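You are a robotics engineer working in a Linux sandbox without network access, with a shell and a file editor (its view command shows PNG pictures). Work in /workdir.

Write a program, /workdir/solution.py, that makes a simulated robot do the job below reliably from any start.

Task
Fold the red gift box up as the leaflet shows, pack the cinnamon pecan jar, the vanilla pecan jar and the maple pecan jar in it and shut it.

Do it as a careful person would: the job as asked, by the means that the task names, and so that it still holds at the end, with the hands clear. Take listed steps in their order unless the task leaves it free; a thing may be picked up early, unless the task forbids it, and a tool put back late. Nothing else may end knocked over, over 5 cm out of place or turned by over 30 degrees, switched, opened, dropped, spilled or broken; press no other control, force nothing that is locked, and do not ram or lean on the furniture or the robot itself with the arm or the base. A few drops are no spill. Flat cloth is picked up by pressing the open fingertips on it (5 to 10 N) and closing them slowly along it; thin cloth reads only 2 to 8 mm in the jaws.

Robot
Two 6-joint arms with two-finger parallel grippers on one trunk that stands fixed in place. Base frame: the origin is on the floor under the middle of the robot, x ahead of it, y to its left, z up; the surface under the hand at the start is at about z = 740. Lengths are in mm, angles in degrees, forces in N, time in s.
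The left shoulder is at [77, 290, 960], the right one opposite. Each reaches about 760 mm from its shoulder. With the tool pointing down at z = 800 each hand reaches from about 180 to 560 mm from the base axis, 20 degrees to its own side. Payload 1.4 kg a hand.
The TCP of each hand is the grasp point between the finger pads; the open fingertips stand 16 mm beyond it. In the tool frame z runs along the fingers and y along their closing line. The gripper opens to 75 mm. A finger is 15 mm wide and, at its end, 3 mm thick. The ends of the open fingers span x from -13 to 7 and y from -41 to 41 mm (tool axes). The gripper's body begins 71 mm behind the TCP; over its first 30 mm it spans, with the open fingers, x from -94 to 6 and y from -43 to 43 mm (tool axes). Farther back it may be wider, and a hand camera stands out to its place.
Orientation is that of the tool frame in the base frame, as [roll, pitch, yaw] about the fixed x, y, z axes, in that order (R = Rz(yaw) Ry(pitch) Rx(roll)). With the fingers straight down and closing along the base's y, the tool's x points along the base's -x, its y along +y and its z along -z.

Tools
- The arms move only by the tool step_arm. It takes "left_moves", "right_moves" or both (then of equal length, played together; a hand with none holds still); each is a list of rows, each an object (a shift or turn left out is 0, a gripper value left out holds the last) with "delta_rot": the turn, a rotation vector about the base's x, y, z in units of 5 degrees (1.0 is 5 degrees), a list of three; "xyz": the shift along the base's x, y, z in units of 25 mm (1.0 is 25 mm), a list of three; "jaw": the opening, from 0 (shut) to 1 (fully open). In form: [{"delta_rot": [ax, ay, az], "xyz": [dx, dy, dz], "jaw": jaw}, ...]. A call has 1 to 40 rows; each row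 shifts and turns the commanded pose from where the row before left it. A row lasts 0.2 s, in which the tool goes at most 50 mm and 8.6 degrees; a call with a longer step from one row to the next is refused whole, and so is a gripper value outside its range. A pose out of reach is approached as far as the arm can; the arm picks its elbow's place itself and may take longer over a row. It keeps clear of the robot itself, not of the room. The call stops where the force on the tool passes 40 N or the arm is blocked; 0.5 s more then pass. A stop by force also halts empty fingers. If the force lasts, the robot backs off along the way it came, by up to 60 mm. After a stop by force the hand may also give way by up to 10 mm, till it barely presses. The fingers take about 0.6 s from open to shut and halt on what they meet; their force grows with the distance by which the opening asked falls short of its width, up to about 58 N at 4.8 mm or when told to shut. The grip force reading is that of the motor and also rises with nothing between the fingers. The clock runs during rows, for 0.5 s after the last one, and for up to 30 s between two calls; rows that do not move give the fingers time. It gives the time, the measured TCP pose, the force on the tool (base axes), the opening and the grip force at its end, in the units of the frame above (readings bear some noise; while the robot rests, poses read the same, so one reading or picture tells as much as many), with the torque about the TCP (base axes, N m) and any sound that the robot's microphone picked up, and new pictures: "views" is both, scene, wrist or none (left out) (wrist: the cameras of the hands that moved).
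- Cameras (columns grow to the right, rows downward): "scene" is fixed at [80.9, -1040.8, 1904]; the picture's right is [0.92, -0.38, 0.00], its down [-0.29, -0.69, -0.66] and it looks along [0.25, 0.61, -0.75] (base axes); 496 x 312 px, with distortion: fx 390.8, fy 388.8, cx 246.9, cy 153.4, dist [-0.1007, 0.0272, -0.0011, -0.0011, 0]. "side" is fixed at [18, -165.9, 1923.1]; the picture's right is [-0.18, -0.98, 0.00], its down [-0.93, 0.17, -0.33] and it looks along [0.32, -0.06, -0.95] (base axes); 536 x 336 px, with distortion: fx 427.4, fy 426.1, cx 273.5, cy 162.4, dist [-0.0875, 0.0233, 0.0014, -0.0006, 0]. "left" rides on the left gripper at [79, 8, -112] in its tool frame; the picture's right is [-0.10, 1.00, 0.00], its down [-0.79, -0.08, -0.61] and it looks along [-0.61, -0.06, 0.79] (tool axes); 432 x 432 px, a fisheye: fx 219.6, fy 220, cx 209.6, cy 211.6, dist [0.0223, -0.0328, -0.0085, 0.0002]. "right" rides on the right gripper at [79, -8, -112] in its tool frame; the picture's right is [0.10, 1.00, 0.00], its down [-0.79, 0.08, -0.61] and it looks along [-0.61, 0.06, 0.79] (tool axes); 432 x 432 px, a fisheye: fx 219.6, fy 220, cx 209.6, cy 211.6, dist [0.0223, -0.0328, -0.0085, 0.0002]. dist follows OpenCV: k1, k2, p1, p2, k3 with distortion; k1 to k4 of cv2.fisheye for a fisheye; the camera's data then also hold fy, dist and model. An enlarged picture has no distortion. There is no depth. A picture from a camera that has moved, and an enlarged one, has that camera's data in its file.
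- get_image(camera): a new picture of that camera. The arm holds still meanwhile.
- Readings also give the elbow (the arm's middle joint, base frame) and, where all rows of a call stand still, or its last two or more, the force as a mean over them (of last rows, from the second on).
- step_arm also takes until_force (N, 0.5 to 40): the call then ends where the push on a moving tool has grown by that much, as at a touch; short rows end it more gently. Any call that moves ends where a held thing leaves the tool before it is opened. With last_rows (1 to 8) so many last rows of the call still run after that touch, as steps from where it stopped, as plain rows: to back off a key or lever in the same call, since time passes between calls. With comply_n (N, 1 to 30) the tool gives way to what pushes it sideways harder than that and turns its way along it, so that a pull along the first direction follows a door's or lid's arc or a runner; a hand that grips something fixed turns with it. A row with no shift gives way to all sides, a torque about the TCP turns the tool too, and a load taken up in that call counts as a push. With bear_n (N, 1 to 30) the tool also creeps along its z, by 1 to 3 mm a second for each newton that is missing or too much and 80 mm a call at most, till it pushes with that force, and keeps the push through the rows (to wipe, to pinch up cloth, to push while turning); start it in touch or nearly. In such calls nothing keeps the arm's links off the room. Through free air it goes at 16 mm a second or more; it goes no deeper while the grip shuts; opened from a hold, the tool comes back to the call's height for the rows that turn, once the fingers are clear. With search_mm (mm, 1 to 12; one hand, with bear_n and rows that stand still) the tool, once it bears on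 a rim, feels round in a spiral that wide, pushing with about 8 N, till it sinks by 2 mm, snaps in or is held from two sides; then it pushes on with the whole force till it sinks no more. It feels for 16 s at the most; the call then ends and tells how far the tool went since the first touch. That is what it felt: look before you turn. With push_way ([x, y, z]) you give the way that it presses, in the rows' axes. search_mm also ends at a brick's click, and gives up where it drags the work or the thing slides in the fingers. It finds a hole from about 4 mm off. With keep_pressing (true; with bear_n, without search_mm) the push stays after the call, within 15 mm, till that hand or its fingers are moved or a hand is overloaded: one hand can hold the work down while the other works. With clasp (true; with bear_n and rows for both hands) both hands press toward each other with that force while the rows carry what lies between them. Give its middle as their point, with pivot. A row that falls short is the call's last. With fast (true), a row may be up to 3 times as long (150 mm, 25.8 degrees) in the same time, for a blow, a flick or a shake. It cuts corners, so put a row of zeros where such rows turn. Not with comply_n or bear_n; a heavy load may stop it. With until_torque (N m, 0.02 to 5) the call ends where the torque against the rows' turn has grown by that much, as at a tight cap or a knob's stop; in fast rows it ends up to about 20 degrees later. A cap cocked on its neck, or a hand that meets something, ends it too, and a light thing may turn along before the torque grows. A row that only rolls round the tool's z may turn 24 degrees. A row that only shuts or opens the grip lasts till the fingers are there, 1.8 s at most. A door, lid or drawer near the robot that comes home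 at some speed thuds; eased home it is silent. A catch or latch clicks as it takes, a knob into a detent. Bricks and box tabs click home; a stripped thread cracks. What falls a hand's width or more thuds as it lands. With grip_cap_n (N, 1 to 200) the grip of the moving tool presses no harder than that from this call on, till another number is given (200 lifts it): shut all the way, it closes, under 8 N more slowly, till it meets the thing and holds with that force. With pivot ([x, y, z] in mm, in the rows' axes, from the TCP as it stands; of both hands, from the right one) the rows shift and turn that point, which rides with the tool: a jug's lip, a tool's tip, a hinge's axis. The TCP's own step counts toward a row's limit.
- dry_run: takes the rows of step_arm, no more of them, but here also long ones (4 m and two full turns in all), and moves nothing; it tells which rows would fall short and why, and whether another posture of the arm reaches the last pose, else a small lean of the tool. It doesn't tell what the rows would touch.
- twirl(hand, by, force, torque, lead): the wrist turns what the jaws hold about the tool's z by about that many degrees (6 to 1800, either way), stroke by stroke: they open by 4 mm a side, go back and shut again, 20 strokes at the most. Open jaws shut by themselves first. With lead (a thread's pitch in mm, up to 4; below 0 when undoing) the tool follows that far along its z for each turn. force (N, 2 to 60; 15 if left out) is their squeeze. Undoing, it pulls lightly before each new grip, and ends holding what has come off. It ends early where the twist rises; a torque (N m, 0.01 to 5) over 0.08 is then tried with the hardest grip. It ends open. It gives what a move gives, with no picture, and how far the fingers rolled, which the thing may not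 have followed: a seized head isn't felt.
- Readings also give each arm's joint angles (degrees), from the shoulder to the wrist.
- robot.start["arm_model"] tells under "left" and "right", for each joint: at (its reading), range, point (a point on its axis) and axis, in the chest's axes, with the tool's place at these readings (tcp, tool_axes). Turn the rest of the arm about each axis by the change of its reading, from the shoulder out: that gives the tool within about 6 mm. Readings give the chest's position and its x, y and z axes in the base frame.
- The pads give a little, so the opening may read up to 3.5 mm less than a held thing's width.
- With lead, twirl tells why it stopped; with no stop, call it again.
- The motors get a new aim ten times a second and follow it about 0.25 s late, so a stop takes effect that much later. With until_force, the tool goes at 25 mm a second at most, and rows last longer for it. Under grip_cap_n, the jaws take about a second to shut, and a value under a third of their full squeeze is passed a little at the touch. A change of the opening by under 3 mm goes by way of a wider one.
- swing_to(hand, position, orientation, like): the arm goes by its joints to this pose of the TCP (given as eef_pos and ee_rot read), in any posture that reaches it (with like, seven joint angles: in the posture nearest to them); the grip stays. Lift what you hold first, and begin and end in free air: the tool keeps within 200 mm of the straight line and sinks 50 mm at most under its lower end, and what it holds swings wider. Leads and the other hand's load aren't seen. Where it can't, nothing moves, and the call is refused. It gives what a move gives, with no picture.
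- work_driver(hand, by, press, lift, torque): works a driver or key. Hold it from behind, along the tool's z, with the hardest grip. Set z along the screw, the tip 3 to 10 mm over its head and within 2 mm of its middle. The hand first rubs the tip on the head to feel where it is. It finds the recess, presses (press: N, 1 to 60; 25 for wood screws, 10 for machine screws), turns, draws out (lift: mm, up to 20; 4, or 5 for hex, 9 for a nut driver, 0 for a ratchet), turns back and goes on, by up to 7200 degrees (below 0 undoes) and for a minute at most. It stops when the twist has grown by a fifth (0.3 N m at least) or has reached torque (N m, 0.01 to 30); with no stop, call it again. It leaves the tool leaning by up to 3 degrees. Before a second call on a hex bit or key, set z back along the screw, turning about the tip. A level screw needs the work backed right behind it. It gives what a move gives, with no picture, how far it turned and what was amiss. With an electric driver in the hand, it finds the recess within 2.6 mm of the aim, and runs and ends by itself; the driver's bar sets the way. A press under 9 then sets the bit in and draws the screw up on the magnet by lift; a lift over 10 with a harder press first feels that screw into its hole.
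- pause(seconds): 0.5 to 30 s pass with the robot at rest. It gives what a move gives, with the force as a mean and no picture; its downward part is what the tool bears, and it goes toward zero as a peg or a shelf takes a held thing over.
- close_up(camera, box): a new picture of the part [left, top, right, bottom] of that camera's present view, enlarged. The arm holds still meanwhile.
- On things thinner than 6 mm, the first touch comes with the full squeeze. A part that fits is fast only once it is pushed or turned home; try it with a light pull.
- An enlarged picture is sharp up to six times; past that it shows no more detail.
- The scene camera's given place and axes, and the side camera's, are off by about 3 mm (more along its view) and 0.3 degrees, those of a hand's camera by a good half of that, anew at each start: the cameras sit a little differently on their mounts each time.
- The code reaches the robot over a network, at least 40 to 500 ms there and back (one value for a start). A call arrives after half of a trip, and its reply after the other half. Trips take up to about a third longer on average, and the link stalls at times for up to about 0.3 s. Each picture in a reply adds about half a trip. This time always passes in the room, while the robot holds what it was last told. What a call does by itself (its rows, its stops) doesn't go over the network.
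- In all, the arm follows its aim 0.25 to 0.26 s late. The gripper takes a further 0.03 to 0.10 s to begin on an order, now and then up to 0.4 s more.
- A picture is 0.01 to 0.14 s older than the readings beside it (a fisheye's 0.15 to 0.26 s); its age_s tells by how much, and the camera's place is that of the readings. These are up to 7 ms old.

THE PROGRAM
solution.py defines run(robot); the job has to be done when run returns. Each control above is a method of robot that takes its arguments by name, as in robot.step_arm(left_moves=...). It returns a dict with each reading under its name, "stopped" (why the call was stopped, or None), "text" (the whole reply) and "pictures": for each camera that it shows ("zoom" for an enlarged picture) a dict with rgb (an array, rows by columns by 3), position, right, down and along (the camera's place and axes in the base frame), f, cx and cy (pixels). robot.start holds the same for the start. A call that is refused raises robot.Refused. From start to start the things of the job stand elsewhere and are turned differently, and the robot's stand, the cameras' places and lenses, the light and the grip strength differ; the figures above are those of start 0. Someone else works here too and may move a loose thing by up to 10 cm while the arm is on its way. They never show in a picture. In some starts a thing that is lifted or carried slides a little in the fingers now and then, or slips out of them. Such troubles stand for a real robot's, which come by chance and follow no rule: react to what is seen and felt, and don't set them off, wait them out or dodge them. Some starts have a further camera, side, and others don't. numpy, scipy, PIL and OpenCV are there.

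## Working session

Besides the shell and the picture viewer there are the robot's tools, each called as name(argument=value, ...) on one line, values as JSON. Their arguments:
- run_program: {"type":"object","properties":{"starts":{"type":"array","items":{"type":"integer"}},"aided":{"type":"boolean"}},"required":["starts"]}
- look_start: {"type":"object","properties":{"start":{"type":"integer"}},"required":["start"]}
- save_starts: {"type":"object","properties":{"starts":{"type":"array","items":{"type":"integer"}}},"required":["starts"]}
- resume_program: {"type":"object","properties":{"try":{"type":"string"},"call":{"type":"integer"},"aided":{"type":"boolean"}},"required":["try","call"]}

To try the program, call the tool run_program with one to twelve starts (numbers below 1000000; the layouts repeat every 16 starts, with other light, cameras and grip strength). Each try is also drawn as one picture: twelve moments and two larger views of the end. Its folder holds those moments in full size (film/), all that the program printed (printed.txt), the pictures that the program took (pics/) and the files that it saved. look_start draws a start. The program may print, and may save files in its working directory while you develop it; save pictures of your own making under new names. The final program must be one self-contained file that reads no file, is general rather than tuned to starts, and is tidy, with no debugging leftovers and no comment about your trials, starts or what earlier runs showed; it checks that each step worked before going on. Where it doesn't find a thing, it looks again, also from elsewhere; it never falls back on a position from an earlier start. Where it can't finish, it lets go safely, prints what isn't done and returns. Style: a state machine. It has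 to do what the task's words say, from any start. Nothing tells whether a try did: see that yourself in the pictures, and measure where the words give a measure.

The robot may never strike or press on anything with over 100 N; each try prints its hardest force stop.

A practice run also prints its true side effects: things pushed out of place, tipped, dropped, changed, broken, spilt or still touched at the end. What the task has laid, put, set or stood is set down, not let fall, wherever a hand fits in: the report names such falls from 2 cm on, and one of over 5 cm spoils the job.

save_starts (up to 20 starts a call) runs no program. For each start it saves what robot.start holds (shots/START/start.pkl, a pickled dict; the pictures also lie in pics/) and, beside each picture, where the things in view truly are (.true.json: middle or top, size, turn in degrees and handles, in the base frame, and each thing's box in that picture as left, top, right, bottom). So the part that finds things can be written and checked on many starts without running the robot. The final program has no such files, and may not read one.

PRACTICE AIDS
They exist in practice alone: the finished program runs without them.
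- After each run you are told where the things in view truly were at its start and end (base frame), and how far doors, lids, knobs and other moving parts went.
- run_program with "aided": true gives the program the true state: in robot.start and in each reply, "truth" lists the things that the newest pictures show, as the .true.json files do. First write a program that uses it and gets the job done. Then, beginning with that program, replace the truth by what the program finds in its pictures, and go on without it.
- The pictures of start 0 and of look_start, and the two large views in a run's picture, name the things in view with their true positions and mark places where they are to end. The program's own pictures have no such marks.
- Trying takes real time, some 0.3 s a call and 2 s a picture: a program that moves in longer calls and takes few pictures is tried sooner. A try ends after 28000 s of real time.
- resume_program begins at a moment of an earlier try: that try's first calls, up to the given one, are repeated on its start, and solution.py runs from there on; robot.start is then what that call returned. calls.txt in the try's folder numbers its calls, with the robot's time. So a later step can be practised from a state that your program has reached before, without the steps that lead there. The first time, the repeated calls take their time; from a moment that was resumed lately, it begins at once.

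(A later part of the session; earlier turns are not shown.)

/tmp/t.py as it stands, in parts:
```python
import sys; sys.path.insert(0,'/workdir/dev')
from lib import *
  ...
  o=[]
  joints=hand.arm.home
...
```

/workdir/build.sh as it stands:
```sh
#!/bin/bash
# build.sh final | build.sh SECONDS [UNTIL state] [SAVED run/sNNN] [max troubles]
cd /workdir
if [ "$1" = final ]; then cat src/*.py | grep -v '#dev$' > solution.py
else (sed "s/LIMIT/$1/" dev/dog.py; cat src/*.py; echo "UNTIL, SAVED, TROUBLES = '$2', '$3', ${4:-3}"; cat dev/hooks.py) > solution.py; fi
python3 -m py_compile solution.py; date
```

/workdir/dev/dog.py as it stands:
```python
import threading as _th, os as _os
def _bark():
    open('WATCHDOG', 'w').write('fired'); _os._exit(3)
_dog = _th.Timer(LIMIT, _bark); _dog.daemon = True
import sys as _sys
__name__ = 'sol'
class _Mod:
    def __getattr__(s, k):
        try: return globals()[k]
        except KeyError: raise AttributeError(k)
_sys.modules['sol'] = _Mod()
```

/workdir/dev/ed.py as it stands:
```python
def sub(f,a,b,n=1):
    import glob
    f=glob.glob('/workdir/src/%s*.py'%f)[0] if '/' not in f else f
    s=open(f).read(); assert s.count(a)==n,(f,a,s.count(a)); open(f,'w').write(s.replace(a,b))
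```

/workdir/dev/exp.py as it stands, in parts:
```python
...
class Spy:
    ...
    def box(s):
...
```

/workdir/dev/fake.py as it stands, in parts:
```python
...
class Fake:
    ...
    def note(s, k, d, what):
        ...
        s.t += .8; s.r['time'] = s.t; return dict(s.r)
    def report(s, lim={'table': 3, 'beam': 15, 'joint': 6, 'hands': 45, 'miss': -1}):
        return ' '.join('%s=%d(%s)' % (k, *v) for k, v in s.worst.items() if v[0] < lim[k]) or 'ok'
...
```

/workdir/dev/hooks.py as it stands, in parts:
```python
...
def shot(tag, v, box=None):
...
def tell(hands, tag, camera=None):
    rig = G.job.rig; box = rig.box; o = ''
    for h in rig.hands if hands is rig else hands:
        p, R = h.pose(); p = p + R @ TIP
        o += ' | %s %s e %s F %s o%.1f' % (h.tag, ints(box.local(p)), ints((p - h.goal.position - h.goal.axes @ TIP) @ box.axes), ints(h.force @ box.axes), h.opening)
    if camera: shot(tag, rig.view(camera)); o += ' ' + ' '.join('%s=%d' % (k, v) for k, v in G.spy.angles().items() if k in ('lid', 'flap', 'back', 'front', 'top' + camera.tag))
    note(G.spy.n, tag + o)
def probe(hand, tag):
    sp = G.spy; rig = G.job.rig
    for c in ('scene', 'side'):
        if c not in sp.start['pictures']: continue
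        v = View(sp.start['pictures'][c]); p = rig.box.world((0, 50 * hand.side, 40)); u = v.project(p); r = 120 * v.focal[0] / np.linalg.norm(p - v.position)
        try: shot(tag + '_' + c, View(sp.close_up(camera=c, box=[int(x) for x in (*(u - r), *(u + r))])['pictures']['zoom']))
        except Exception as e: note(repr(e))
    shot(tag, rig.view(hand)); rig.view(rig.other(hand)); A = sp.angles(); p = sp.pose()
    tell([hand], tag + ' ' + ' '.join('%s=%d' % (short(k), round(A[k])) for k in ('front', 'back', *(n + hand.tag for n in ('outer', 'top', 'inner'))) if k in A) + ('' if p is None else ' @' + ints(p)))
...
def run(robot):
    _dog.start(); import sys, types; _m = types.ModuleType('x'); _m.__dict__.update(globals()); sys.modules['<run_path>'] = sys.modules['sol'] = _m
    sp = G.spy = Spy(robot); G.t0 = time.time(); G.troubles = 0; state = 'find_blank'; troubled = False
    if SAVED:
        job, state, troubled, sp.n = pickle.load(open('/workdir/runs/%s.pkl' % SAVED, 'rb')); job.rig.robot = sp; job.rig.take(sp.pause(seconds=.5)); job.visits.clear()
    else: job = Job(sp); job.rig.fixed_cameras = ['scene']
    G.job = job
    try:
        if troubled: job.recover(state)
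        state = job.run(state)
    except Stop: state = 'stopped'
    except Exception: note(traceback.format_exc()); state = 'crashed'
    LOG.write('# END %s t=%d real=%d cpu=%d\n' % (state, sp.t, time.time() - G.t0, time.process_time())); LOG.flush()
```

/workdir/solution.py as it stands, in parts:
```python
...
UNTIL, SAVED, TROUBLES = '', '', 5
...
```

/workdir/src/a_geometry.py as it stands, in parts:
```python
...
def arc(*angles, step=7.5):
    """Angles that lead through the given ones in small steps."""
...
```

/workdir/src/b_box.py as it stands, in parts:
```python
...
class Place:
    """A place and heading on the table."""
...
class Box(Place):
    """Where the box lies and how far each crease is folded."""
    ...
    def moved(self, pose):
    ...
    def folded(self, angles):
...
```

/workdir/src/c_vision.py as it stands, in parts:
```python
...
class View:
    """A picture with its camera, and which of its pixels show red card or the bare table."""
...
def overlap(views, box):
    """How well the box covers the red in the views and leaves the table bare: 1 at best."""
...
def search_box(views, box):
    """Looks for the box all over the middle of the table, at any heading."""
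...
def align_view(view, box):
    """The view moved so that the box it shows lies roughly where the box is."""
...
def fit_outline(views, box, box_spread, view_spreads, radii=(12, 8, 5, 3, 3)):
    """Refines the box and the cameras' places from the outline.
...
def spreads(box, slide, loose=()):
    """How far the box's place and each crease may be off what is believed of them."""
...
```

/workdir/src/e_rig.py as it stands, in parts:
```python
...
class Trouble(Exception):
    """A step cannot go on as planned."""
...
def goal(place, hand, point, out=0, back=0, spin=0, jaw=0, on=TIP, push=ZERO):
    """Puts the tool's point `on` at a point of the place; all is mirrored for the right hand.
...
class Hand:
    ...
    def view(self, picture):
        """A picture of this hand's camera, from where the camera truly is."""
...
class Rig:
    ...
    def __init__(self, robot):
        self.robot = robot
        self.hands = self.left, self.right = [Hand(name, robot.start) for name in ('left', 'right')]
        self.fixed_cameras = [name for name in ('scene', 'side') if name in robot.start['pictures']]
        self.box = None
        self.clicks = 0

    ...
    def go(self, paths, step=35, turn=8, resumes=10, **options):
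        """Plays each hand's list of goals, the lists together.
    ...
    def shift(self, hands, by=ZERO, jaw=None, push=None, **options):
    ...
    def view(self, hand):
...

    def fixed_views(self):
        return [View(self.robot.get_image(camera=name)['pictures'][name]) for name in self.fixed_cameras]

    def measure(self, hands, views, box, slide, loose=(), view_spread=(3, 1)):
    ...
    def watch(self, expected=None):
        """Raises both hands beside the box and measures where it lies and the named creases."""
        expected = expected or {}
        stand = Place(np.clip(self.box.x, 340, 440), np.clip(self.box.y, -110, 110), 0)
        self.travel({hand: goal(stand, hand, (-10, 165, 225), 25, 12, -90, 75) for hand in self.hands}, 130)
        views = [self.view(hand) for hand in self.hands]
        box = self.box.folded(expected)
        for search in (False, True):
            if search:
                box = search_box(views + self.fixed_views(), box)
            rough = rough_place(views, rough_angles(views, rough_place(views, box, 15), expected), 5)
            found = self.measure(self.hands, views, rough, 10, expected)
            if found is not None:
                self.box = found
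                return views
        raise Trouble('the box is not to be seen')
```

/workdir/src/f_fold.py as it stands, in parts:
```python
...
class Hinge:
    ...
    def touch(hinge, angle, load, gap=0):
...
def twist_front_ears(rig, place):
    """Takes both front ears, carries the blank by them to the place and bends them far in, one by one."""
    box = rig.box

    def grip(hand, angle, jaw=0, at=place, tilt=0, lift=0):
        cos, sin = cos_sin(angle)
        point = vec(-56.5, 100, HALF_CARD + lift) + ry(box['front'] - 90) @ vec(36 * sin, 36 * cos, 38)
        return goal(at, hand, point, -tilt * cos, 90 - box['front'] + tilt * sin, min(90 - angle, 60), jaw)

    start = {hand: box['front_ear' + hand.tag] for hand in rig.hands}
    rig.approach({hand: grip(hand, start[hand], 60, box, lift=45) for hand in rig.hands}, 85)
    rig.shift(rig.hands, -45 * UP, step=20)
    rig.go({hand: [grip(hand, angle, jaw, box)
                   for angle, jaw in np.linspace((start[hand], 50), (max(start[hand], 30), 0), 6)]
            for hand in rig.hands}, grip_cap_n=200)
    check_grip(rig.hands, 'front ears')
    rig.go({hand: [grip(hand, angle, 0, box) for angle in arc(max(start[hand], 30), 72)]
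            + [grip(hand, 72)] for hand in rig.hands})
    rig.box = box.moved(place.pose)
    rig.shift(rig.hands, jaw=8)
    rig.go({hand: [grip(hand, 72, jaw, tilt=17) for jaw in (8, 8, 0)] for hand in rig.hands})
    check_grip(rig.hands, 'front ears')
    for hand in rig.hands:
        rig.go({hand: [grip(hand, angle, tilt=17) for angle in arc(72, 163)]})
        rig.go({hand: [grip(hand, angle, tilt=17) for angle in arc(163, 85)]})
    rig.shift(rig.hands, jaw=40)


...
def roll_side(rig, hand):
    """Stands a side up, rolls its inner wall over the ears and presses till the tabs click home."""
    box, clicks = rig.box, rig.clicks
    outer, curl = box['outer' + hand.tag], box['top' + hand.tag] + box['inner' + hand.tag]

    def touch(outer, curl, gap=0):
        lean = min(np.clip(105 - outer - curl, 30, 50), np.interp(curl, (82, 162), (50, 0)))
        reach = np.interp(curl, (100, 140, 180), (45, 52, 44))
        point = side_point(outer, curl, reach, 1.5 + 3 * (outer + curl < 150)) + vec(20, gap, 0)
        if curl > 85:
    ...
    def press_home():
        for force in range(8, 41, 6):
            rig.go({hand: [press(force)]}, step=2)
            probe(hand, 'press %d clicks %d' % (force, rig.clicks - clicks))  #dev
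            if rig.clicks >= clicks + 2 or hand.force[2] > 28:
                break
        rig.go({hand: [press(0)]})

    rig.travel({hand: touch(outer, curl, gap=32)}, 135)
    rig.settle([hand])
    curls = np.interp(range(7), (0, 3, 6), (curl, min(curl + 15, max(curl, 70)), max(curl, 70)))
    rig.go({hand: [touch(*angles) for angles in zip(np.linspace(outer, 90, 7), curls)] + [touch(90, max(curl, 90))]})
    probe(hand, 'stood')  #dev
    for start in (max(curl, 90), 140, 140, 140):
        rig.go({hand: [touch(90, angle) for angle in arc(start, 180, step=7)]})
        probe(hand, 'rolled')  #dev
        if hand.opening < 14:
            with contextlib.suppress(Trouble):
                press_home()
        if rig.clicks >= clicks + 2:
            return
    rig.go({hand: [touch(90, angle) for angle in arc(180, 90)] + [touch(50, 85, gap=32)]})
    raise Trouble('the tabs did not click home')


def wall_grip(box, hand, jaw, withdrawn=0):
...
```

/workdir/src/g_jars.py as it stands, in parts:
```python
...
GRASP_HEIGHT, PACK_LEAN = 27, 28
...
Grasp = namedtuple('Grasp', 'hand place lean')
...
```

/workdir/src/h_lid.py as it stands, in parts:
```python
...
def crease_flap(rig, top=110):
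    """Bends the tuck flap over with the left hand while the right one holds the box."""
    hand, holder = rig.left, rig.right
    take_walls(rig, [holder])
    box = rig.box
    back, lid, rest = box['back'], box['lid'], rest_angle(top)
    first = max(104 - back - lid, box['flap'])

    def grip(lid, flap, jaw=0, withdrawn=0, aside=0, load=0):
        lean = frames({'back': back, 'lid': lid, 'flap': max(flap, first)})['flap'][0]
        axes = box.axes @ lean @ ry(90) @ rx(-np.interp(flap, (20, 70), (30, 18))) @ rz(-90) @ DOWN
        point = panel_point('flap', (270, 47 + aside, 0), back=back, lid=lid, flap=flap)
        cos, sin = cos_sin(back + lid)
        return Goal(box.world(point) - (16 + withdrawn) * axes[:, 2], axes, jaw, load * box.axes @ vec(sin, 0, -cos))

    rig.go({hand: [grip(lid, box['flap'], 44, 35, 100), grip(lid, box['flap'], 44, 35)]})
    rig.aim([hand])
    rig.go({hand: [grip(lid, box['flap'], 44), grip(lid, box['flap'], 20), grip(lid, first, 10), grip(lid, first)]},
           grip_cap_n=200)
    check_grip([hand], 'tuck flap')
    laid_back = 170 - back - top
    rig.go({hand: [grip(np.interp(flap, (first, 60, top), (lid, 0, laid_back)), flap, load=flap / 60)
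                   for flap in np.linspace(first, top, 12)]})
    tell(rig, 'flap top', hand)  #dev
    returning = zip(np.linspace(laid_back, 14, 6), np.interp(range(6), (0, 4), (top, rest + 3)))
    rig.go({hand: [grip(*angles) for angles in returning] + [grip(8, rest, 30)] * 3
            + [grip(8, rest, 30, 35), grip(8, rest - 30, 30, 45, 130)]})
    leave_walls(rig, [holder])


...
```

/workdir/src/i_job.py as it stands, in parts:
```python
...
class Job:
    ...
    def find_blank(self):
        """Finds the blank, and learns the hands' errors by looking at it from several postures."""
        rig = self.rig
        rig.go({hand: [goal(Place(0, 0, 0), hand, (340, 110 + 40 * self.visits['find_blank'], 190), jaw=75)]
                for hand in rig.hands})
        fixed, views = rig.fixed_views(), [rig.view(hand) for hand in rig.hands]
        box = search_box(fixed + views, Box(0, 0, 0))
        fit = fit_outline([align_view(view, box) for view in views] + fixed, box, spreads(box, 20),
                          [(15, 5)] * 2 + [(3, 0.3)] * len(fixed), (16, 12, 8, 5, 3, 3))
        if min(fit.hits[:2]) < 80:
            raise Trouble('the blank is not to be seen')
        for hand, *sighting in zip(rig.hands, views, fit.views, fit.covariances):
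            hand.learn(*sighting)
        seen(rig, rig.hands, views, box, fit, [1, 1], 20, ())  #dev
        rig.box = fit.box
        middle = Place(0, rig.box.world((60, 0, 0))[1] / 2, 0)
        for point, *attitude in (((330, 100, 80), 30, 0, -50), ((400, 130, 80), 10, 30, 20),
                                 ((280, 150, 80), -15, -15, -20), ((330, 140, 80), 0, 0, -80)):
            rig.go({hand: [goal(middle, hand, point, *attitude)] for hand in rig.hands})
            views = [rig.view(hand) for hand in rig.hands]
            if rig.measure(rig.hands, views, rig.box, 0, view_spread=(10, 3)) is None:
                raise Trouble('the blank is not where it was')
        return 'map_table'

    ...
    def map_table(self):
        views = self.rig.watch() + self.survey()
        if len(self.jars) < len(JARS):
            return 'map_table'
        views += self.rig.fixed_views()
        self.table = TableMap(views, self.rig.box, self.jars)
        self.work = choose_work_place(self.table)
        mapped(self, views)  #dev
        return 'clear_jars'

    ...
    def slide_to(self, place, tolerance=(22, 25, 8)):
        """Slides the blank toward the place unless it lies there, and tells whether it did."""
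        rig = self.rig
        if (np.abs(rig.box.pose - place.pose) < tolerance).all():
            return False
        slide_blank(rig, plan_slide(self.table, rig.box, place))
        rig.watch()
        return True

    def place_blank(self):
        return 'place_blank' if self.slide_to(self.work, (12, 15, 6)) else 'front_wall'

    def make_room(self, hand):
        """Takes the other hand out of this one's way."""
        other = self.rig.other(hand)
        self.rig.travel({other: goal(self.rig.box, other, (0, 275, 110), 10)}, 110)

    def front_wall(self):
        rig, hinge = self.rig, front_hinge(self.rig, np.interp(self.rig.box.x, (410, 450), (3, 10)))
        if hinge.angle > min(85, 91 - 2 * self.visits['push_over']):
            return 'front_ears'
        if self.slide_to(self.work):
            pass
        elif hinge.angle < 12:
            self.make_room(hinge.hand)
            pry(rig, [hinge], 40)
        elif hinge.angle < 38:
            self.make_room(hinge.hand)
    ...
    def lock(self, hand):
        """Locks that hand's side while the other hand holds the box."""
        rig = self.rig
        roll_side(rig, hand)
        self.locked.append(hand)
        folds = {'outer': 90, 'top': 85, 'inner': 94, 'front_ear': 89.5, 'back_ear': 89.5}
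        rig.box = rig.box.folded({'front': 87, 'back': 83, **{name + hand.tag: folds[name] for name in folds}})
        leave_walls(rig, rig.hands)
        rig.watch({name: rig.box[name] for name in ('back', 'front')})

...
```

View /workdir/tmp/a.png

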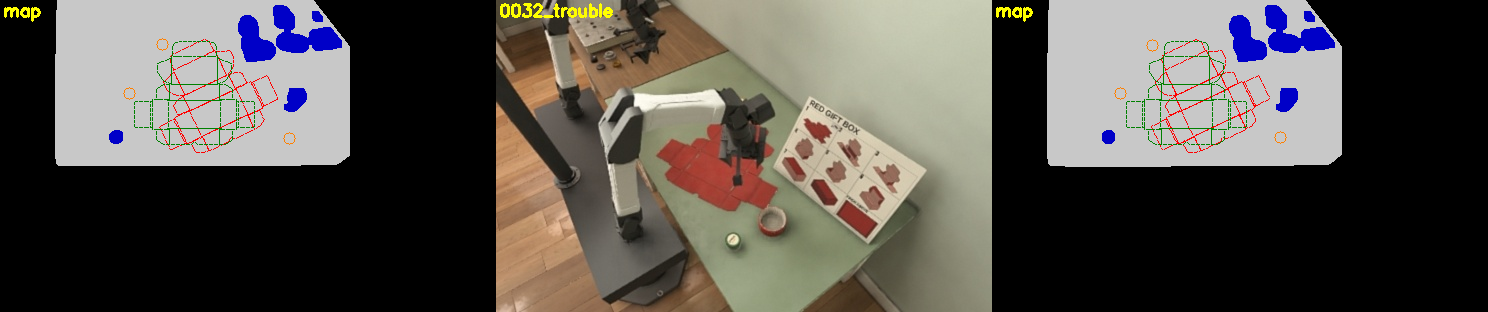

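```bash
cd /workdir && cat > /tmp/e2.py <<'EOF'
import sys; sys.path.insert(0,'/workdir/dev')
from ed import sub
sub('a', """            step = np.degrees(np.linalg.solve(jacobian.T @ jacobian + 30 * np.eye(6), jacobian.T @ error))
""", """            damping = (30 + 200 * np.linalg.norm(error)) * np.eye(6)
            step = np.degrees(np.linalg.solve(jacobian.T @ jacobian + damping, jacobian.T @ error))
""")
EOF
python3 /tmp/e2.py; python3 /tmp/t.py; cd dev; python3 t_park.py '076_start*' | sed 's/array//g'; python3 t_park.py '074_start[79]' | sed 's/array//g';python3 t_park.py '074_start1[05]' | sed 's/array//g'
```

```text
[678.3  49.9] 666.8835757870598 [ 0.   0.2 -0.   1.7  1.5  4.4  9.8 -1.   0.2  1.2  1.3]
38 camz 47 10:27/11/y 0:21/11/y -10:17/11/y -20:16/11/y -30:16/11/y -40:19/11/y -50:24/11/y -60:31/11/y -70:39/11/y
45 camz 28 10:11/11/y 0:4/11/y -10:7/0/y -20:12/0/y -30:10/0/y -40:2/20/y -50:8/11/y -60:17/11/y -70:28/11/y
49 camz 18 10:3/11/y 0:15/0/y -10:22/0/y -20:25/0/y -30:24/0/y -40:19/0/y -50:6/0/y -60:9/11/y -70:21/11/y
52 camz 10 10:0/31/y 0:0/42/y -10:0/45/y -20:0/46/y -30:0/45/y -40:0/44/y -50:0/37/y -60:3/11/y -70:16/11/y
55 camz 3 10:0/39/y 0:0/44/y -10:0/47/y -20:0/47/y -30:0/47/y -40:0/45/y -50:0/42/y -60:0/28/y -70:12/11/y
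58 camz -5 10:0/42/y 0:0/46/y -10:0/48/y -20:0/49/y -30:0/48/y -40:0/47/y -50:0/44/y -60:0/37/y -70:7/11/y
s/076_start0 [400.   0.   0.] ('cinnamon', ([576., 125., -40.]), ([580., 240., -30.]), 28)
s/076_start1 [400. -80.   0.] ('vanilla', ([484., 181., -40.]), ([480., 240., -30.]), 28) there is no room to put a jar aside
/076_start11 [400. -30.   0.] ('vanilla', ([409., 262., -30.]), ([420., 340., -10.]), 28)
/076_start12 [400.  30.   0.]
/076_start13 [400.   0.   0.] ('cinnamon', ([434., 300., -20.]), ([500., 300., -20.]), 28)
/076_start14 [435.   0.   0.]
s/076_start2 [435.   0.   0.] ('cinnamon', ([560., 191., -30.]), ([520., 380., -10.]), 28)
s/076_start3 [400. -80.   0.] ('vanilla', ([425., 206., -30.]), ([420., 300., -20.]), 28) ('maple', ([ 468., -356.,    0.]), ([ 300., -460.,   10.]), 28)
s/076_start4 [400.  85.   0.] ('cinnamon', ([405., 406.,   0.]), ([400., 460.,  10.]), 28) ('vanilla', ([389., 298., -20.]), ([500., 360., -10.]), 28)
s/076_start5 [400.   0.   0.] ('maple', ([ 289., -210.,   60.]), ([ 280., -460.,   10.]), 28)
s/076_start6 [400. -80.   0.]
s/076_start8 [400. -30.   0.] ('cinnamon', ([437., 296., -20.]), ([440., 340., -10.]), 28) ('vanilla', ([504., 162., -40.]), ([520., 240., -30.]), 28)
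s/074_start7 [ 400. -125.    0.] ('maple', ([ 344., -403.,    0.]), ([ 340., -500.,  -10.]), 28)
s/074_start9 [400.   0.   0.] ('vanilla', ([600., 218., -30.]), ([580., 340., -20.]), 28) ('maple', ([ 358., -287.,   20.]), ([ 360., -380.,   10.]), 28)
/074_start10 [400.   0.   0.]
/074_start15 [400. -80.   0.] ('cinnamon', ([389., 227., -20.]), ([420., 300., -20.]), 28) ('vanilla', ([541., 177., -30.]), ([540., 240., -30.]), 28)
```

```bash
cd /workdir && cat > /tmp/e3.py <<'EOF'
import sys; sys.path.insert(0,'/workdir/dev')
from ed import sub
sub('g', """    options, joints = [], hand.arm.home
    for heading in range(10, -111, -10):
        grasp = Grasp(hand, Place(*spot, hand.side * heading), lean)
        misses, slack = [], []
""", """    options = []
    for heading in range(10, -111, -10):
        grasp = Grasp(hand, Place(*spot, hand.side * heading), lean)
        misses, slack, joints = [], [], hand.arm.home
""")
sub('g', "(PACK_LEAN, 14, 0, 38, -14, 45, 49)", "(PACK_LEAN, 14, 0, 38, -14, 43, 46, 49)")
EOF
python3 /tmp/e3.py; cd dev; time python3 t_park.py '076_start1*' | sed 's/array//g';  python3 t_park.py '074_start1' | sed 's/array//g'; grep -E 'park|jars ' ../runs/076_start12/log.txt
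```

```text
s/076_start1 [400. -80.   0.] ('cinnamon', ([678.,  50., -30.]), ([580., 260., -20.]), 46) ('vanilla', ([484., 181., -40.]), ([460., 280., -20.]), 28)
/076_start11 [400. -30.   0.] ('vanilla', ([409., 262., -30.]), ([420., 340., -10.]), 28)
/076_start12 [400.  30.   0.]
/076_start13 [400.   0.   0.] ('cinnamon', ([434., 300., -20.]), ([500., 300., -20.]), 28)
/076_start14 [435.   0.   0.]
s/074_start1 [400. -80.   0.] ('cinnamon', ([675.,  57., -20.]), ([580., 260., -20.]), 43) ('vanilla', ([484., 183., -40.]), ([460., 280., -20.]), 28)
  28 jars maple 206,-442 (207,-441,761) cinnamon 531,379 (531,373,761) vanilla 394,451 (393,445,761)
# 29 clear_jars t=31 real=50
  park maple [ 205.9 -442.2  -10. ] [ 260. -480.  -10.] 0
# 65 clear_jars t=64 real=77
# 464 pack_jars t=666 real=770
# 492 pack_jars t=705 real=801
# 520 pack_jars t=744 real=831
# 546 pack_jars t=782 real=861
real	0m4.479s
user	0m4.579s
sys	0m0.080s
```

```bash
cd /workdir && cp src/h_lid.py /tmp/h.bak; cd dev; for v in "14 70" "8 70" "14 110" "10 110" "6 110"; do set -- $v; cp /tmp/h.bak ../src/h_lid.py; sed -i "s/np.linspace(laid_back, 14, 6)/np.linspace(laid_back, $1, 6)/; s/np.interp(flap, (20, 70), (30, 18))/np.interp(flap, (20, $2), (30, 18))/" ../src/h_lid.py; echo $v; python3 fake.py flap 395,415 0,18,40 0; done; cp /tmp/h.bak ../src/h_lid.py; grep -h -A3 'flap top' ../runs/076*/log.txt | grep look | cut -c1-140
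```

```text
14 70
flap yaw 0 x 395 0: hands=25(lhand/arm@7) | 18: hands=24(lhand/arm@7) | 40: hands=23(lhand/arm@7)
flap yaw 0 x 415 0: hands=26(lhand/arm@7) | 18: hands=25(lhand/arm@7) | 40: hands=24(lhand/arm@7)
8 70
flap yaw 0 x 395 0: hands=28(lhand/arm@7) | 18: hands=27(lhand/arm@7) | 40: hands=26(lhand/arm@7)
flap yaw 0 x 415 0: hands=29(lhand/arm@7) | 18: hands=28(lhand/arm@7) | 40: hands=27(lhand/arm@7)
14 110
flap yaw 0 x 395 0: hands=30(lhand/arm@7) | 18: hands=29(lhand/arm@7) | 40: hands=28(lhand/arm@7)
flap yaw 0 x 415 0: hands=31(lhand/arm@7) | 18: hands=30(lhand/arm@7) | 40: hands=29(lhand/arm@7)
10 110
flap yaw 0 x 395 0: hands=33(lhand/arm@7) | 18: hands=32(lhand/arm@7) | 40: hands=30(lhand/arm@7)
flap yaw 0 x 415 0: hands=34(lhand/arm@7) | 18: hands=33(lhand/arm@7) | 40: hands=32(lhand/arm@7)
6 110
flap yaw 0 x 395 0: hands=33(lhand/arm@7) | 18: hands=32(lhand/arm@7) | 40: hands=30(lhand/arm@7)
flap yaw 0 x 415 0: hands=34(lhand/arm@7) | 18: hands=33(lhand/arm@7) | 40: hands=32(lhand/arm@7)
  506 look 405,19,0 err 4,5,0 L289/0.93(0,0,1) R294/0.96(0,-1,3) lid=4 flap=52/54
  522 look 405,16,-2 err 4,10,0 L284/0.93(0,0,1) R266/0.97(0,0,0) lid=4 flap=54/55
  527 look 414,18,1 err 11,-4,0 L298/0.94(1,0,0) R282/0.95(0,0,0) lid=5 flap=55/56
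  526 look 403,20,-1 err -5,-2,0 L318/0.92(-1,0,1) R305/0.94(0,0,-1) lid=4 flap=53/55
  568 look 405,21,2 err 0,5,0 L279/0.92(1,0,0) R295/0.76(-1,0,-1) lid=4 flap=54/56
  510 look 410,18,-1 err 14,4,0 L312/0.91(1,1,1) R262/0.91(-1,-1,1) lid=5 flap=55/57
  493 look 402,17,1 err -3,0,0 L296/0.94(0,0,2) R295/0.97(-1,0,1) lid=4 flap=53/55
```

```bash
cd /workdir && cat > /tmp/e4.py <<'EOF'
import sys; sys.path.insert(0,'/workdir/dev')
from ed import sub
sub('h', "np.linspace(laid_back, 14, 6)", "np.linspace(laid_back, 10, 6)")
sub('h', "np.interp(flap, (20, 70), (30, 18))", "np.interp(flap, (20, top), (30, 18))")
sub('f', '''    """Stands a side up, rolls its inner wall over the ears and presses till the tabs click home."""''',
 '''    """Stands a side up, rolls its inner wall over the ears and presses it home; tells whether the tabs clicked."""''')
sub('f', "for force in range(8, 41, 6):", "for force in range(8, 33, 8):")
sub('f', "for start in (max(curl, 90), 140, 140, 140):", "for start in (max(curl, 90), 140, 140, 140, 140):")
sub('f', """            return
    rig.go({hand: [touch(90, angle) for angle in arc(180, 90)] + [touch(50, 85, gap=32)]})
    raise Trouble('the tabs did not click home')
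""", '''            return True
    rig.go({hand: [touch(90, angle) for angle in arc(180, 90)] + [touch(50, 85, gap=32)]})
    return False


def with_locked_side(box, hand):
    folds = {'outer': 90, 'top': 85, 'inner': 94, 'front_ear': 89.5, 'back_ear': 89.5}
    return box.folded({name + hand.tag: angle for name, angle in folds.items()})


def stays_locked(rig, hand):
    """Whether a side that the hand has let go stands locked; if not, notes how far it has sprung back."""
    rig.go({hand: [goal(rig.box, hand, (-30, 175, 180), 10, 20, -40, 75)]})
    views, locked = [rig.view(hand)], with_locked_side(rig.box, hand)
    sprung = [rig.box.folded({'outer' + hand.tag: outer, 'top' + hand.tag: 25, 'inner' + hand.tag: inner})
              for outer in range(25, 66, 5) for inner in range(20, 91, 10)]
    rig.box = max([locked, *sprung], key=lambda box: overlap(views, box))
    note('stays', overlap(views, locked), max(overlap(views, box) for box in sprung)); shot('stays', views[0], rig.box)  #dev
    return rig.box is locked
''')
sub('i', """        roll_side(rig, hand)
        self.locked.append(hand)
        folds = {'outer': 90, 'top': 85, 'inner': 94, 'front_ear': 89.5, 'back_ear': 89.5}
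        rig.box = rig.box.folded({'front': 87, 'back': 83, **{name + hand.tag: folds[name] for name in folds}})
""", """        if not any(roll_side(rig, hand) or stays_locked(rig, hand) for _ in range(3)):
            raise Trouble('the tabs did not go home')
        self.locked.append(hand)
        rig.box = with_locked_side(rig.box, hand).folded({'front': 87, 'back': 83})
""")
sub('f', """    rig.box = box.moved(place.pose)
    rig.shift(rig.hands, jaw=8)
""", """    rig.box = box.moved(place.pose).folded({'front_ear' + hand.tag: max(start[hand], 35) for hand in rig.hands})
    rig.shift(rig.hands, jaw=8)
""")
sub('f', """        rig.go({hand: [grip(hand, angle, tilt=17) for angle in arc(72, 163)]})
""", """        rig.box = rig.box.folded({'front_ear' + hand.tag: 62})
        rig.go({hand: [grip(hand, angle, tilt=17) for angle in arc(72, 163)]})
""")
sub('/workdir/dev/hooks.py', """def probe(hand, tag):
""", """def probe(hand, tag):
    if not SAVED: return tell([hand], tag)
""")
sub('/workdir/dev/hooks.py', "    if camera: shot", "    if camera and SAVED: shot")
EOF
python3 /tmp/e4.py; cd dev;  sed -i "s/'hands': 45/'hands': 35/" fake.py; python3 fake.py fpry,fpush,twist,epry,epush,sides,lock 360 0 0; python3 fake.py lockr,wings,flap,tuck,press 404 18 0; cd ..; ./build.sh 3300 "" "" 6
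```

```text
fpry yaw 0 x 360 0: beam=0(rbody@15)
fpush yaw 0 x 360 0: ok
twist yaw 0 x 360 0: ok
epry yaw 0 x 360 0: ok
epush yaw 0 x 360 0: ok
sides yaw 0 x 360 0: ok
lock yaw 0 x 360 0: ok
lockr yaw 0 x 404 18: ok
wings yaw 0 x 404 18: hands=19(arms@3)
flap yaw 0 x 404 18: hands=32(lhand/arm@7)
tuck yaw 0 x 404 18: ok
press yaw 0 x 404 18: ok
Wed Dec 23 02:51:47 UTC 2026
```

```bash
cd /workdir && cat > /tmp/e5.py <<'EOF'
import sys; sys.path.insert(0,'/workdir/dev')
from ed import sub
sub('e', "        self.fixed_cameras = [name for name in ('scene', 'side') if name in robot.start['pictures']]\n", "")
sub('e', """    def fixed_views(self):
        return [View(self.robot.get_image(camera=name)['pictures'][name]) for name in self.fixed_cameras]
""", """    def scene_view(self):
        return View(self.robot.get_image(camera='scene')['pictures']['scene'])
""")
sub('e', "views + self.fixed_views()", "views + [self.scene_view()]")
sub('i', """        fixed, views = rig.fixed_views(), [rig.view(hand) for hand in rig.hands]
        box = search_box(fixed + views, Box(0, 0, 0))
        fit = fit_outline([align_view(view, box) for view in views] + fixed, box, spreads(box, 20),
                          [(15, 5)] * 2 + [(3, 0.3)] * len(fixed), (16, 12, 8, 5, 3, 3))
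""", """        scene, views = rig.scene_view(), [rig.view(hand) for hand in rig.hands]
        box = search_box([scene] + views, Box(0, 0, 0))
        fit = fit_outline([align_view(view, box) for view in views] + [scene], box, spreads(box, 20),
                          [(15, 5), (15, 5), (3, 0.3)], (16, 12, 8, 5, 3, 3))
""")
sub('i', "        views += self.rig.fixed_views()\n", "        views.append(self.rig.scene_view())\n")
sub('/workdir/dev/hooks.py', "; job.rig.fixed_cameras = ['scene']", "")
EOF
python3 /tmp/e5.py; grep -n fixed_ src/*.py; ./build.sh 3300 "" "" 6
```

```text
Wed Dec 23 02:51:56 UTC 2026
```

run_program(starts=[17,19,23,24,25,26,27,31,33,36,39,44], aided=true)

```text
start 17: the program ran to its end; ended at 136 s after 163 calls; force stops 0; side effects: none; picture: runs/078_start17/film.png
truly, at the start (base frame, mm): red gift box middle [404.0, -176.0, 741.0], turned -65.0 degrees; cinnamon pecan jar middle [677.0, 51.0, 761.0], turned -100.0 degrees; red gift box inside top [408.0, -174.0, 743.0], turned -65.0 degrees; vanilla pecan jar middle [485.0, 178.0, 761.0], turned 94.0 degrees; maple pecan jar middle [304.0, -457.0, 761.0], turned 18.0 degrees; red gift box front wall middle [324.0, -214.0, 741.0], turned to 0.0 degrees (shut 90.0, open 0.0); red gift box right front ear middle [378.0, -327.0, 741.0], turned to -0.0 degrees (shut 90.0, open 0.0); red gift box right outer wall middle [462.0, -299.0, 741.0], turned to -0.0 degrees (shut 90.0, open 0.0); red gift box right wall top middle [478.0, -331.0, 741.0], turned to 0.0 degrees (shut 90.0, open 0.0); red gift box left front ear middle [271.0, -101.0, 741.0], turned to -0.0 degrees (shut 90.0, open 0.0); red gift box back wall middle [485.0, -138.0, 741.0],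 turned to -0.0 degrees (shut 90.0, open 0.0); red gift box right back ear middle [537.0, -251.0, 741.0], turned to 0.0 degrees (shut 90.0, open 0.0); red gift box left outer wall middle [346.0, -53.0, 741.0], turned to -0.0 degrees (shut 90.0, open 0.0); red gift box right inner wall middle [493.0, -363.0, 741.0], turned to 0.0 degrees (shut 90.0, open 0.0); large flame ring middle [305.0, 230.0, 749.0], turned -81.0 degrees; red gift box left wall top middle [330.0, -21.0, 741.0], turned to 0.0 degrees (shut 90.0, open 0.0)
truly, at the end (base frame, mm): red gift box middle [404.0, -176.0, 741.0], turned -65.0 degrees; cinnamon pecan jar middle [677.0, 51.0, 761.0], turned -100.0 degrees; red gift box inside top [408.0, -174.0, 743.0], turned -65.0 degrees; vanilla pecan jar middle [485.0, 178.0, 761.0], turned 94.0 degrees; maple pecan jar middle [304.0, -457.0, 761.0], turned 18.0 degrees; red gift box tuck flap middle [639.0, -64.0, 741.0], turned to -0.0 degrees (shut 90.0, open 0.0); red gift box left lid wing middle [514.0, 4.0, 741.0], turned to 0.0 degrees (shut 90.0, open 0.0); red gift box lid middle [563.0, -100.0, 741.0], turned to -0.0 degrees (shut 90.0, open 0.0); red gift box right outer wall middle [462.0, -299.0, 741.0], turned to -0.0 degrees (shut 90.0, open 0.0); red gift box right front ear middle [378.0, -327.0, 741.0], turned to -0.0 degrees (shut 90.0, open 0.0); red gift box right wall top middle [478.0, -331.0, 741.0], turned to 0.0 degrees (shut 90.0, open 0.0); red gift box right inner wall middle [493.0, -363.0, 741.0], turned to 0.0 degrees (shut 90.0, open 0.0); red gift box right back ear middle [537.0, -251.0, 741.0], turned to 0.0 degrees (shut 90.0, open 0.0); ramekin middle [445.0, -470.0, 763.0], turned -86.0 degrees; red gift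 box left back ear middle [429.0, -26.0, 741.0], turned to 0.0 degrees (shut 90.0, open 0.0); red gift box front wall middle [324.0, -214.0, 741.0], turned to 0.0 degrees (shut 90.0, open 0.0)
truly, parts that move: red gift box front wall turns from 90 (shut) to 0 (open) degrees: 0 at the start, 0 to 0 on the way, 0 at the end; red gift box right front ear turns from 90 (shut) to 0 (open) degrees: -0 at the start, -0 to -0 on the way, -0 at the end; red gift box right outer wall turns from 90 (shut) to 0 (open) degrees: -0 at the start, -0 to -0 on the way, -0 at the end; red gift box right wall top turns from 90 (shut) to 0 (open) degrees: 0 at the start, 0 to 0 on the way, 0 at the end; red gift box left front ear turns from 90 (shut) to 0 (open) degrees: -0 at the start, -0 to -0 on the way, -0 at the end; red gift box back wall turns from 90 (shut) to 0 (open) degrees: -0 at the start, -0 to -0 on the way, -0 at the end; red gift box right back ear turns from 90 (shut) to 0 (open) degrees: 0 at the start, 0 to 0 on the way, 0 at the end; red gift box left outer wall turns from 90 (shut) to 0 (open) degrees: -0 at the start, -0 to -0 on the way, -0 at the end

start 19: the program ran to its end; ended at 1019 s after 689 calls; force stops 0; side effects: none; picture: runs/078_start19/film.png
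truly, at the start (base frame, mm): red gift box middle [339.0, -178.0, 742.0], turned -119.0 degrees; cinnamon pecan jar middle [541.0, 272.0, 761.0], turned 154.0 degrees; red gift box inside top [343.0, -180.0, 743.0], turned -119.0 degrees; vanilla pecan jar middle [431.0, 204.0, 761.0], turned 5.0 degrees; maple pecan jar middle [469.0, -355.0, 764.0], turned 96.0 degrees; red gift box right outer wall middle [274.0, -298.0, 741.0], turned to 0.0 degrees (shut 90.0, open 0.0); red gift box back wall middle [417.0, -221.0, 741.0], turned to -0.0 degrees (shut 90.0, open 0.0); red gift box left front ear middle [322.0, -27.0, 742.0], turned to -0.0 degrees (shut 90.0, open 0.0); red gift box front wall middle [261.0, -136.0, 742.0], turned to -0.0 degrees (shut 90.0, open 0.0); red gift box right back ear middle [356.0, -330.0, 741.0], turned to 0.0 degrees (shut 90.0, open 0.0); red gift box right front ear middle [202.0, -246.0, 741.0], turned to 0.0 degrees (shut 90.0, open 0.0); red gift box right wall top middle [257.0, -329.0, 741.0], turned to -0.0 degrees (shut 90.0, open 0.0); red gift box right inner wall middle [240.0, -360.0, 742.0], turned to -0.0 degrees (shut 90.0, open 0.0); red gift box left wall top middle [421.0, -28.0, 742.0], turned to -0.0 degrees (shut 90.0, open 0.0); red gift box left outer wall middle [404.0, -59.0, 742.0], turned to -0.0 degrees (shut 90.0, open 0.0); red gift box lid middle [494.0, -263.0, 741.0], turned to -0.0 degrees (shut 90.0, open 0.0)
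truly, at the end (base frame, mm): red gift box middle [370.0, 3.0, 741.0], turned -90.0 degrees; cinnamon pecan jar middle [372.0, -56.0, 764.0], turned 81.0 degrees; red gift box inside top [374.0, 3.0, 743.0], turned -90.0 degrees; vanilla pecan jar middle [377.0, -1.0, 764.0], turned -65.0 degrees; maple pecan jar middle [373.0, 56.0, 764.0], turned 176.0 degrees; red gift box left wall top middle [370.0, 103.0, 807.0], turned to 77.5 degrees (shut 90.0, open 0.0); red gift box right wall top middle [369.0, -97.0, 807.0], turned to 81.1 degrees (shut 90.0, open 0.0); red gift box left front ear middle [337.0, 103.0, 774.0], turned to 89.5 degrees (shut 90.0, open 0.0); red gift box left lid wing middle [371.0, 94.0, 780.0], turned to 92.2 degrees (shut 90.0, open 0.0); red gift box left outer wall middle [370.0, 106.0, 774.0], turned to 89.7 degrees (shut 90.0, open 0.0); red gift box left inner wall middle [370.0, 99.0, 776.0], turned to 101.7 degrees (shut 90.0, open 0.0); red gift box right lid wing middle [370.0, -88.0, 780.0], turned to 91.8 degrees (shut 90.0, open 0.0); red gift box left back ear middle [401.0, 103.0, 772.0], turned to 89.5 degrees (shut 90.0, open 0.0); red gift box right outer wall middle [369.0, -100.0, 774.0], turned to 89.6 degrees (shut 90.0, open 0.0); red gift box right inner wall middle [369.0, -93.0, 776.0], turned to 98.2 degrees (shut 90.0, open 0.0); red gift box right front ear middle [336.0, -97.0, 774.0], turned to 89.5 degrees (shut 90.0, open 0.0)
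truly, parts that move: red gift box right outer wall turns from 90 (shut) to 0 (open) degrees: 0 at the start, -0.3 to 90.4 on the way, 89.6 at the end; red gift box back wall turns from 90 (shut) to 0 (open) degrees: -0 at the start, -0.5 to 91.2 on the way, 91.2 at the end; red gift box left front ear turns from 90 (shut) to 0 (open) degrees: -0 at the start, -78.6 to 159.7 on the way, 89.5 at the end; red gift box front wall turns from 90 (shut) to 0 (open) degrees: -0 at the start, -0 to 161.5 on the way, 87.2 at the end; red gift box right back ear turns from 90 (shut) to 0 (open) degrees: 0 at the start, 0 to 172 on the way, 89.5 at the end; red gift box right front ear turns from 90 (shut) to 0 (open) degrees: 0 at the start, -78.6 to 158.7 on the way, 89.5 at the end; red gift box right wall top turns from 90 (shut) to 0 (open) degrees: -0 at the start, -2.6 to 86 on the way, 81.1 at the end; red gift box right inner wall turns from 90 (shut) to 0 (open) degrees: -0 at the start, -0 to 110.4 on the way, 98.2 at the end

start 23: the program ran to its end; ended at 724 s after 484 calls; force stops 0; side effects: none; picture: runs/078_start23/film.png
truly, at the start (base frame, mm): red gift box middle [407.0, -108.0, 741.0], turned -49.0 degrees; cinnamon pecan jar middle [450.0, 256.0, 761.0], turned -38.0 degrees; red gift box inside top [410.0, -105.0, 743.0], turned -49.0 degrees; vanilla pecan jar middle [566.0, 241.0, 761.0], turned -128.0 degrees; maple pecan jar middle [343.0, -402.0, 761.0], turned -28.0 degrees; large flame ring middle [355.0, 180.0, 749.0], turned -81.0 degrees; red gift box left inner wall middle [271.0, 49.0, 741.0], turned to -0.0 degrees (shut 90.0, open 0.0); red gift box left wall top middle [295.0, 22.0, 741.0], turned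 to -0.0 degrees (shut 90.0, open 0.0); red gift box left back ear middle [391.0, 44.0, 741.0], turned to 0.0 degrees (shut 90.0, open 0.0); red gift box left outer wall middle [318.0, -5.0, 741.0], turned to -0.0 degrees (shut 90.0, open 0.0); red gift box left lid wing middle [464.0, 96.0, 741.0], turned to 0.0 degrees (shut 90.0, open 0.0); red gift box front wall middle [341.0, -166.0, 741.0], turned to 0.0 degrees (shut 90.0, open 0.0); red gift box left front ear middle [259.0, -71.0, 741.0], turned to -0.0 degrees (shut 90.0, open 0.0); red gift box back wall middle [475.0, -49.0, 741.0], turned to -0.0 degrees (shut 90.0, open 0.0); red gift box right front ear middle [423.0, -259.0, 741.0], turned to -0.0 degrees (shut 90.0, open 0.0); red gift box lid middle [541.0, 8.0, 741.0], turned to -0.0 degrees (shut 90.0, open 0.0)
truly, at the end (base frame, mm): red gift box middle [407.0, 15.0, 741.0], turned -89.0 degrees; cinnamon pecan jar middle [401.0, -43.0, 764.0], turned -97.0 degrees; red gift box inside top [411.0, 15.0, 743.0], turned -89.0 degrees; vanilla pecan jar middle [402.0, 9.0, 764.0], turned 171.0 degrees; maple pecan jar middle [402.0, 67.0, 764.0], turned 64.0 degrees; red gift box left wall top middle [405.0, 115.0, 807.0], turned to 81.2 degrees (shut 90.0, open 0.0); red gift box right wall top middle [410.0, -85.0, 807.0], turned to 78.7 degrees (shut 90.0, open 0.0); red gift box left outer wall middle [405.0, 118.0, 774.0], turned to 89.6 degrees (shut 90.0, open 0.0); red gift box left lid wing middle [414.0, 103.0, 780.0], turned to 98.7 degrees (shut 90.0, open 0.0); red gift box left inner wall middle [405.0, 111.0, 776.0], turned to 98.1 degrees (shut 90.0, open 0.0); red gift box left front ear middle [372.0, 114.0, 774.0], turned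 to 89.5 degrees (shut 90.0, open 0.0); red gift box right outer wall middle [410.0, -89.0, 774.0], turned to 89.6 degrees (shut 90.0, open 0.0); red gift box right lid wing middle [418.0, -73.0, 780.0], turned to 98.7 degrees (shut 90.0, open 0.0); red gift box right inner wall middle [409.0, -81.0, 776.0], turned to 100.5 degrees (shut 90.0, open 0.0); red gift box right front ear middle [376.0, -86.0, 774.0], turned to 89.5 degrees (shut 90.0, open 0.0); red gift box left back ear middle [439.0, 116.0, 775.0], turned to 89.5 degrees (shut 90.0, open 0.0)
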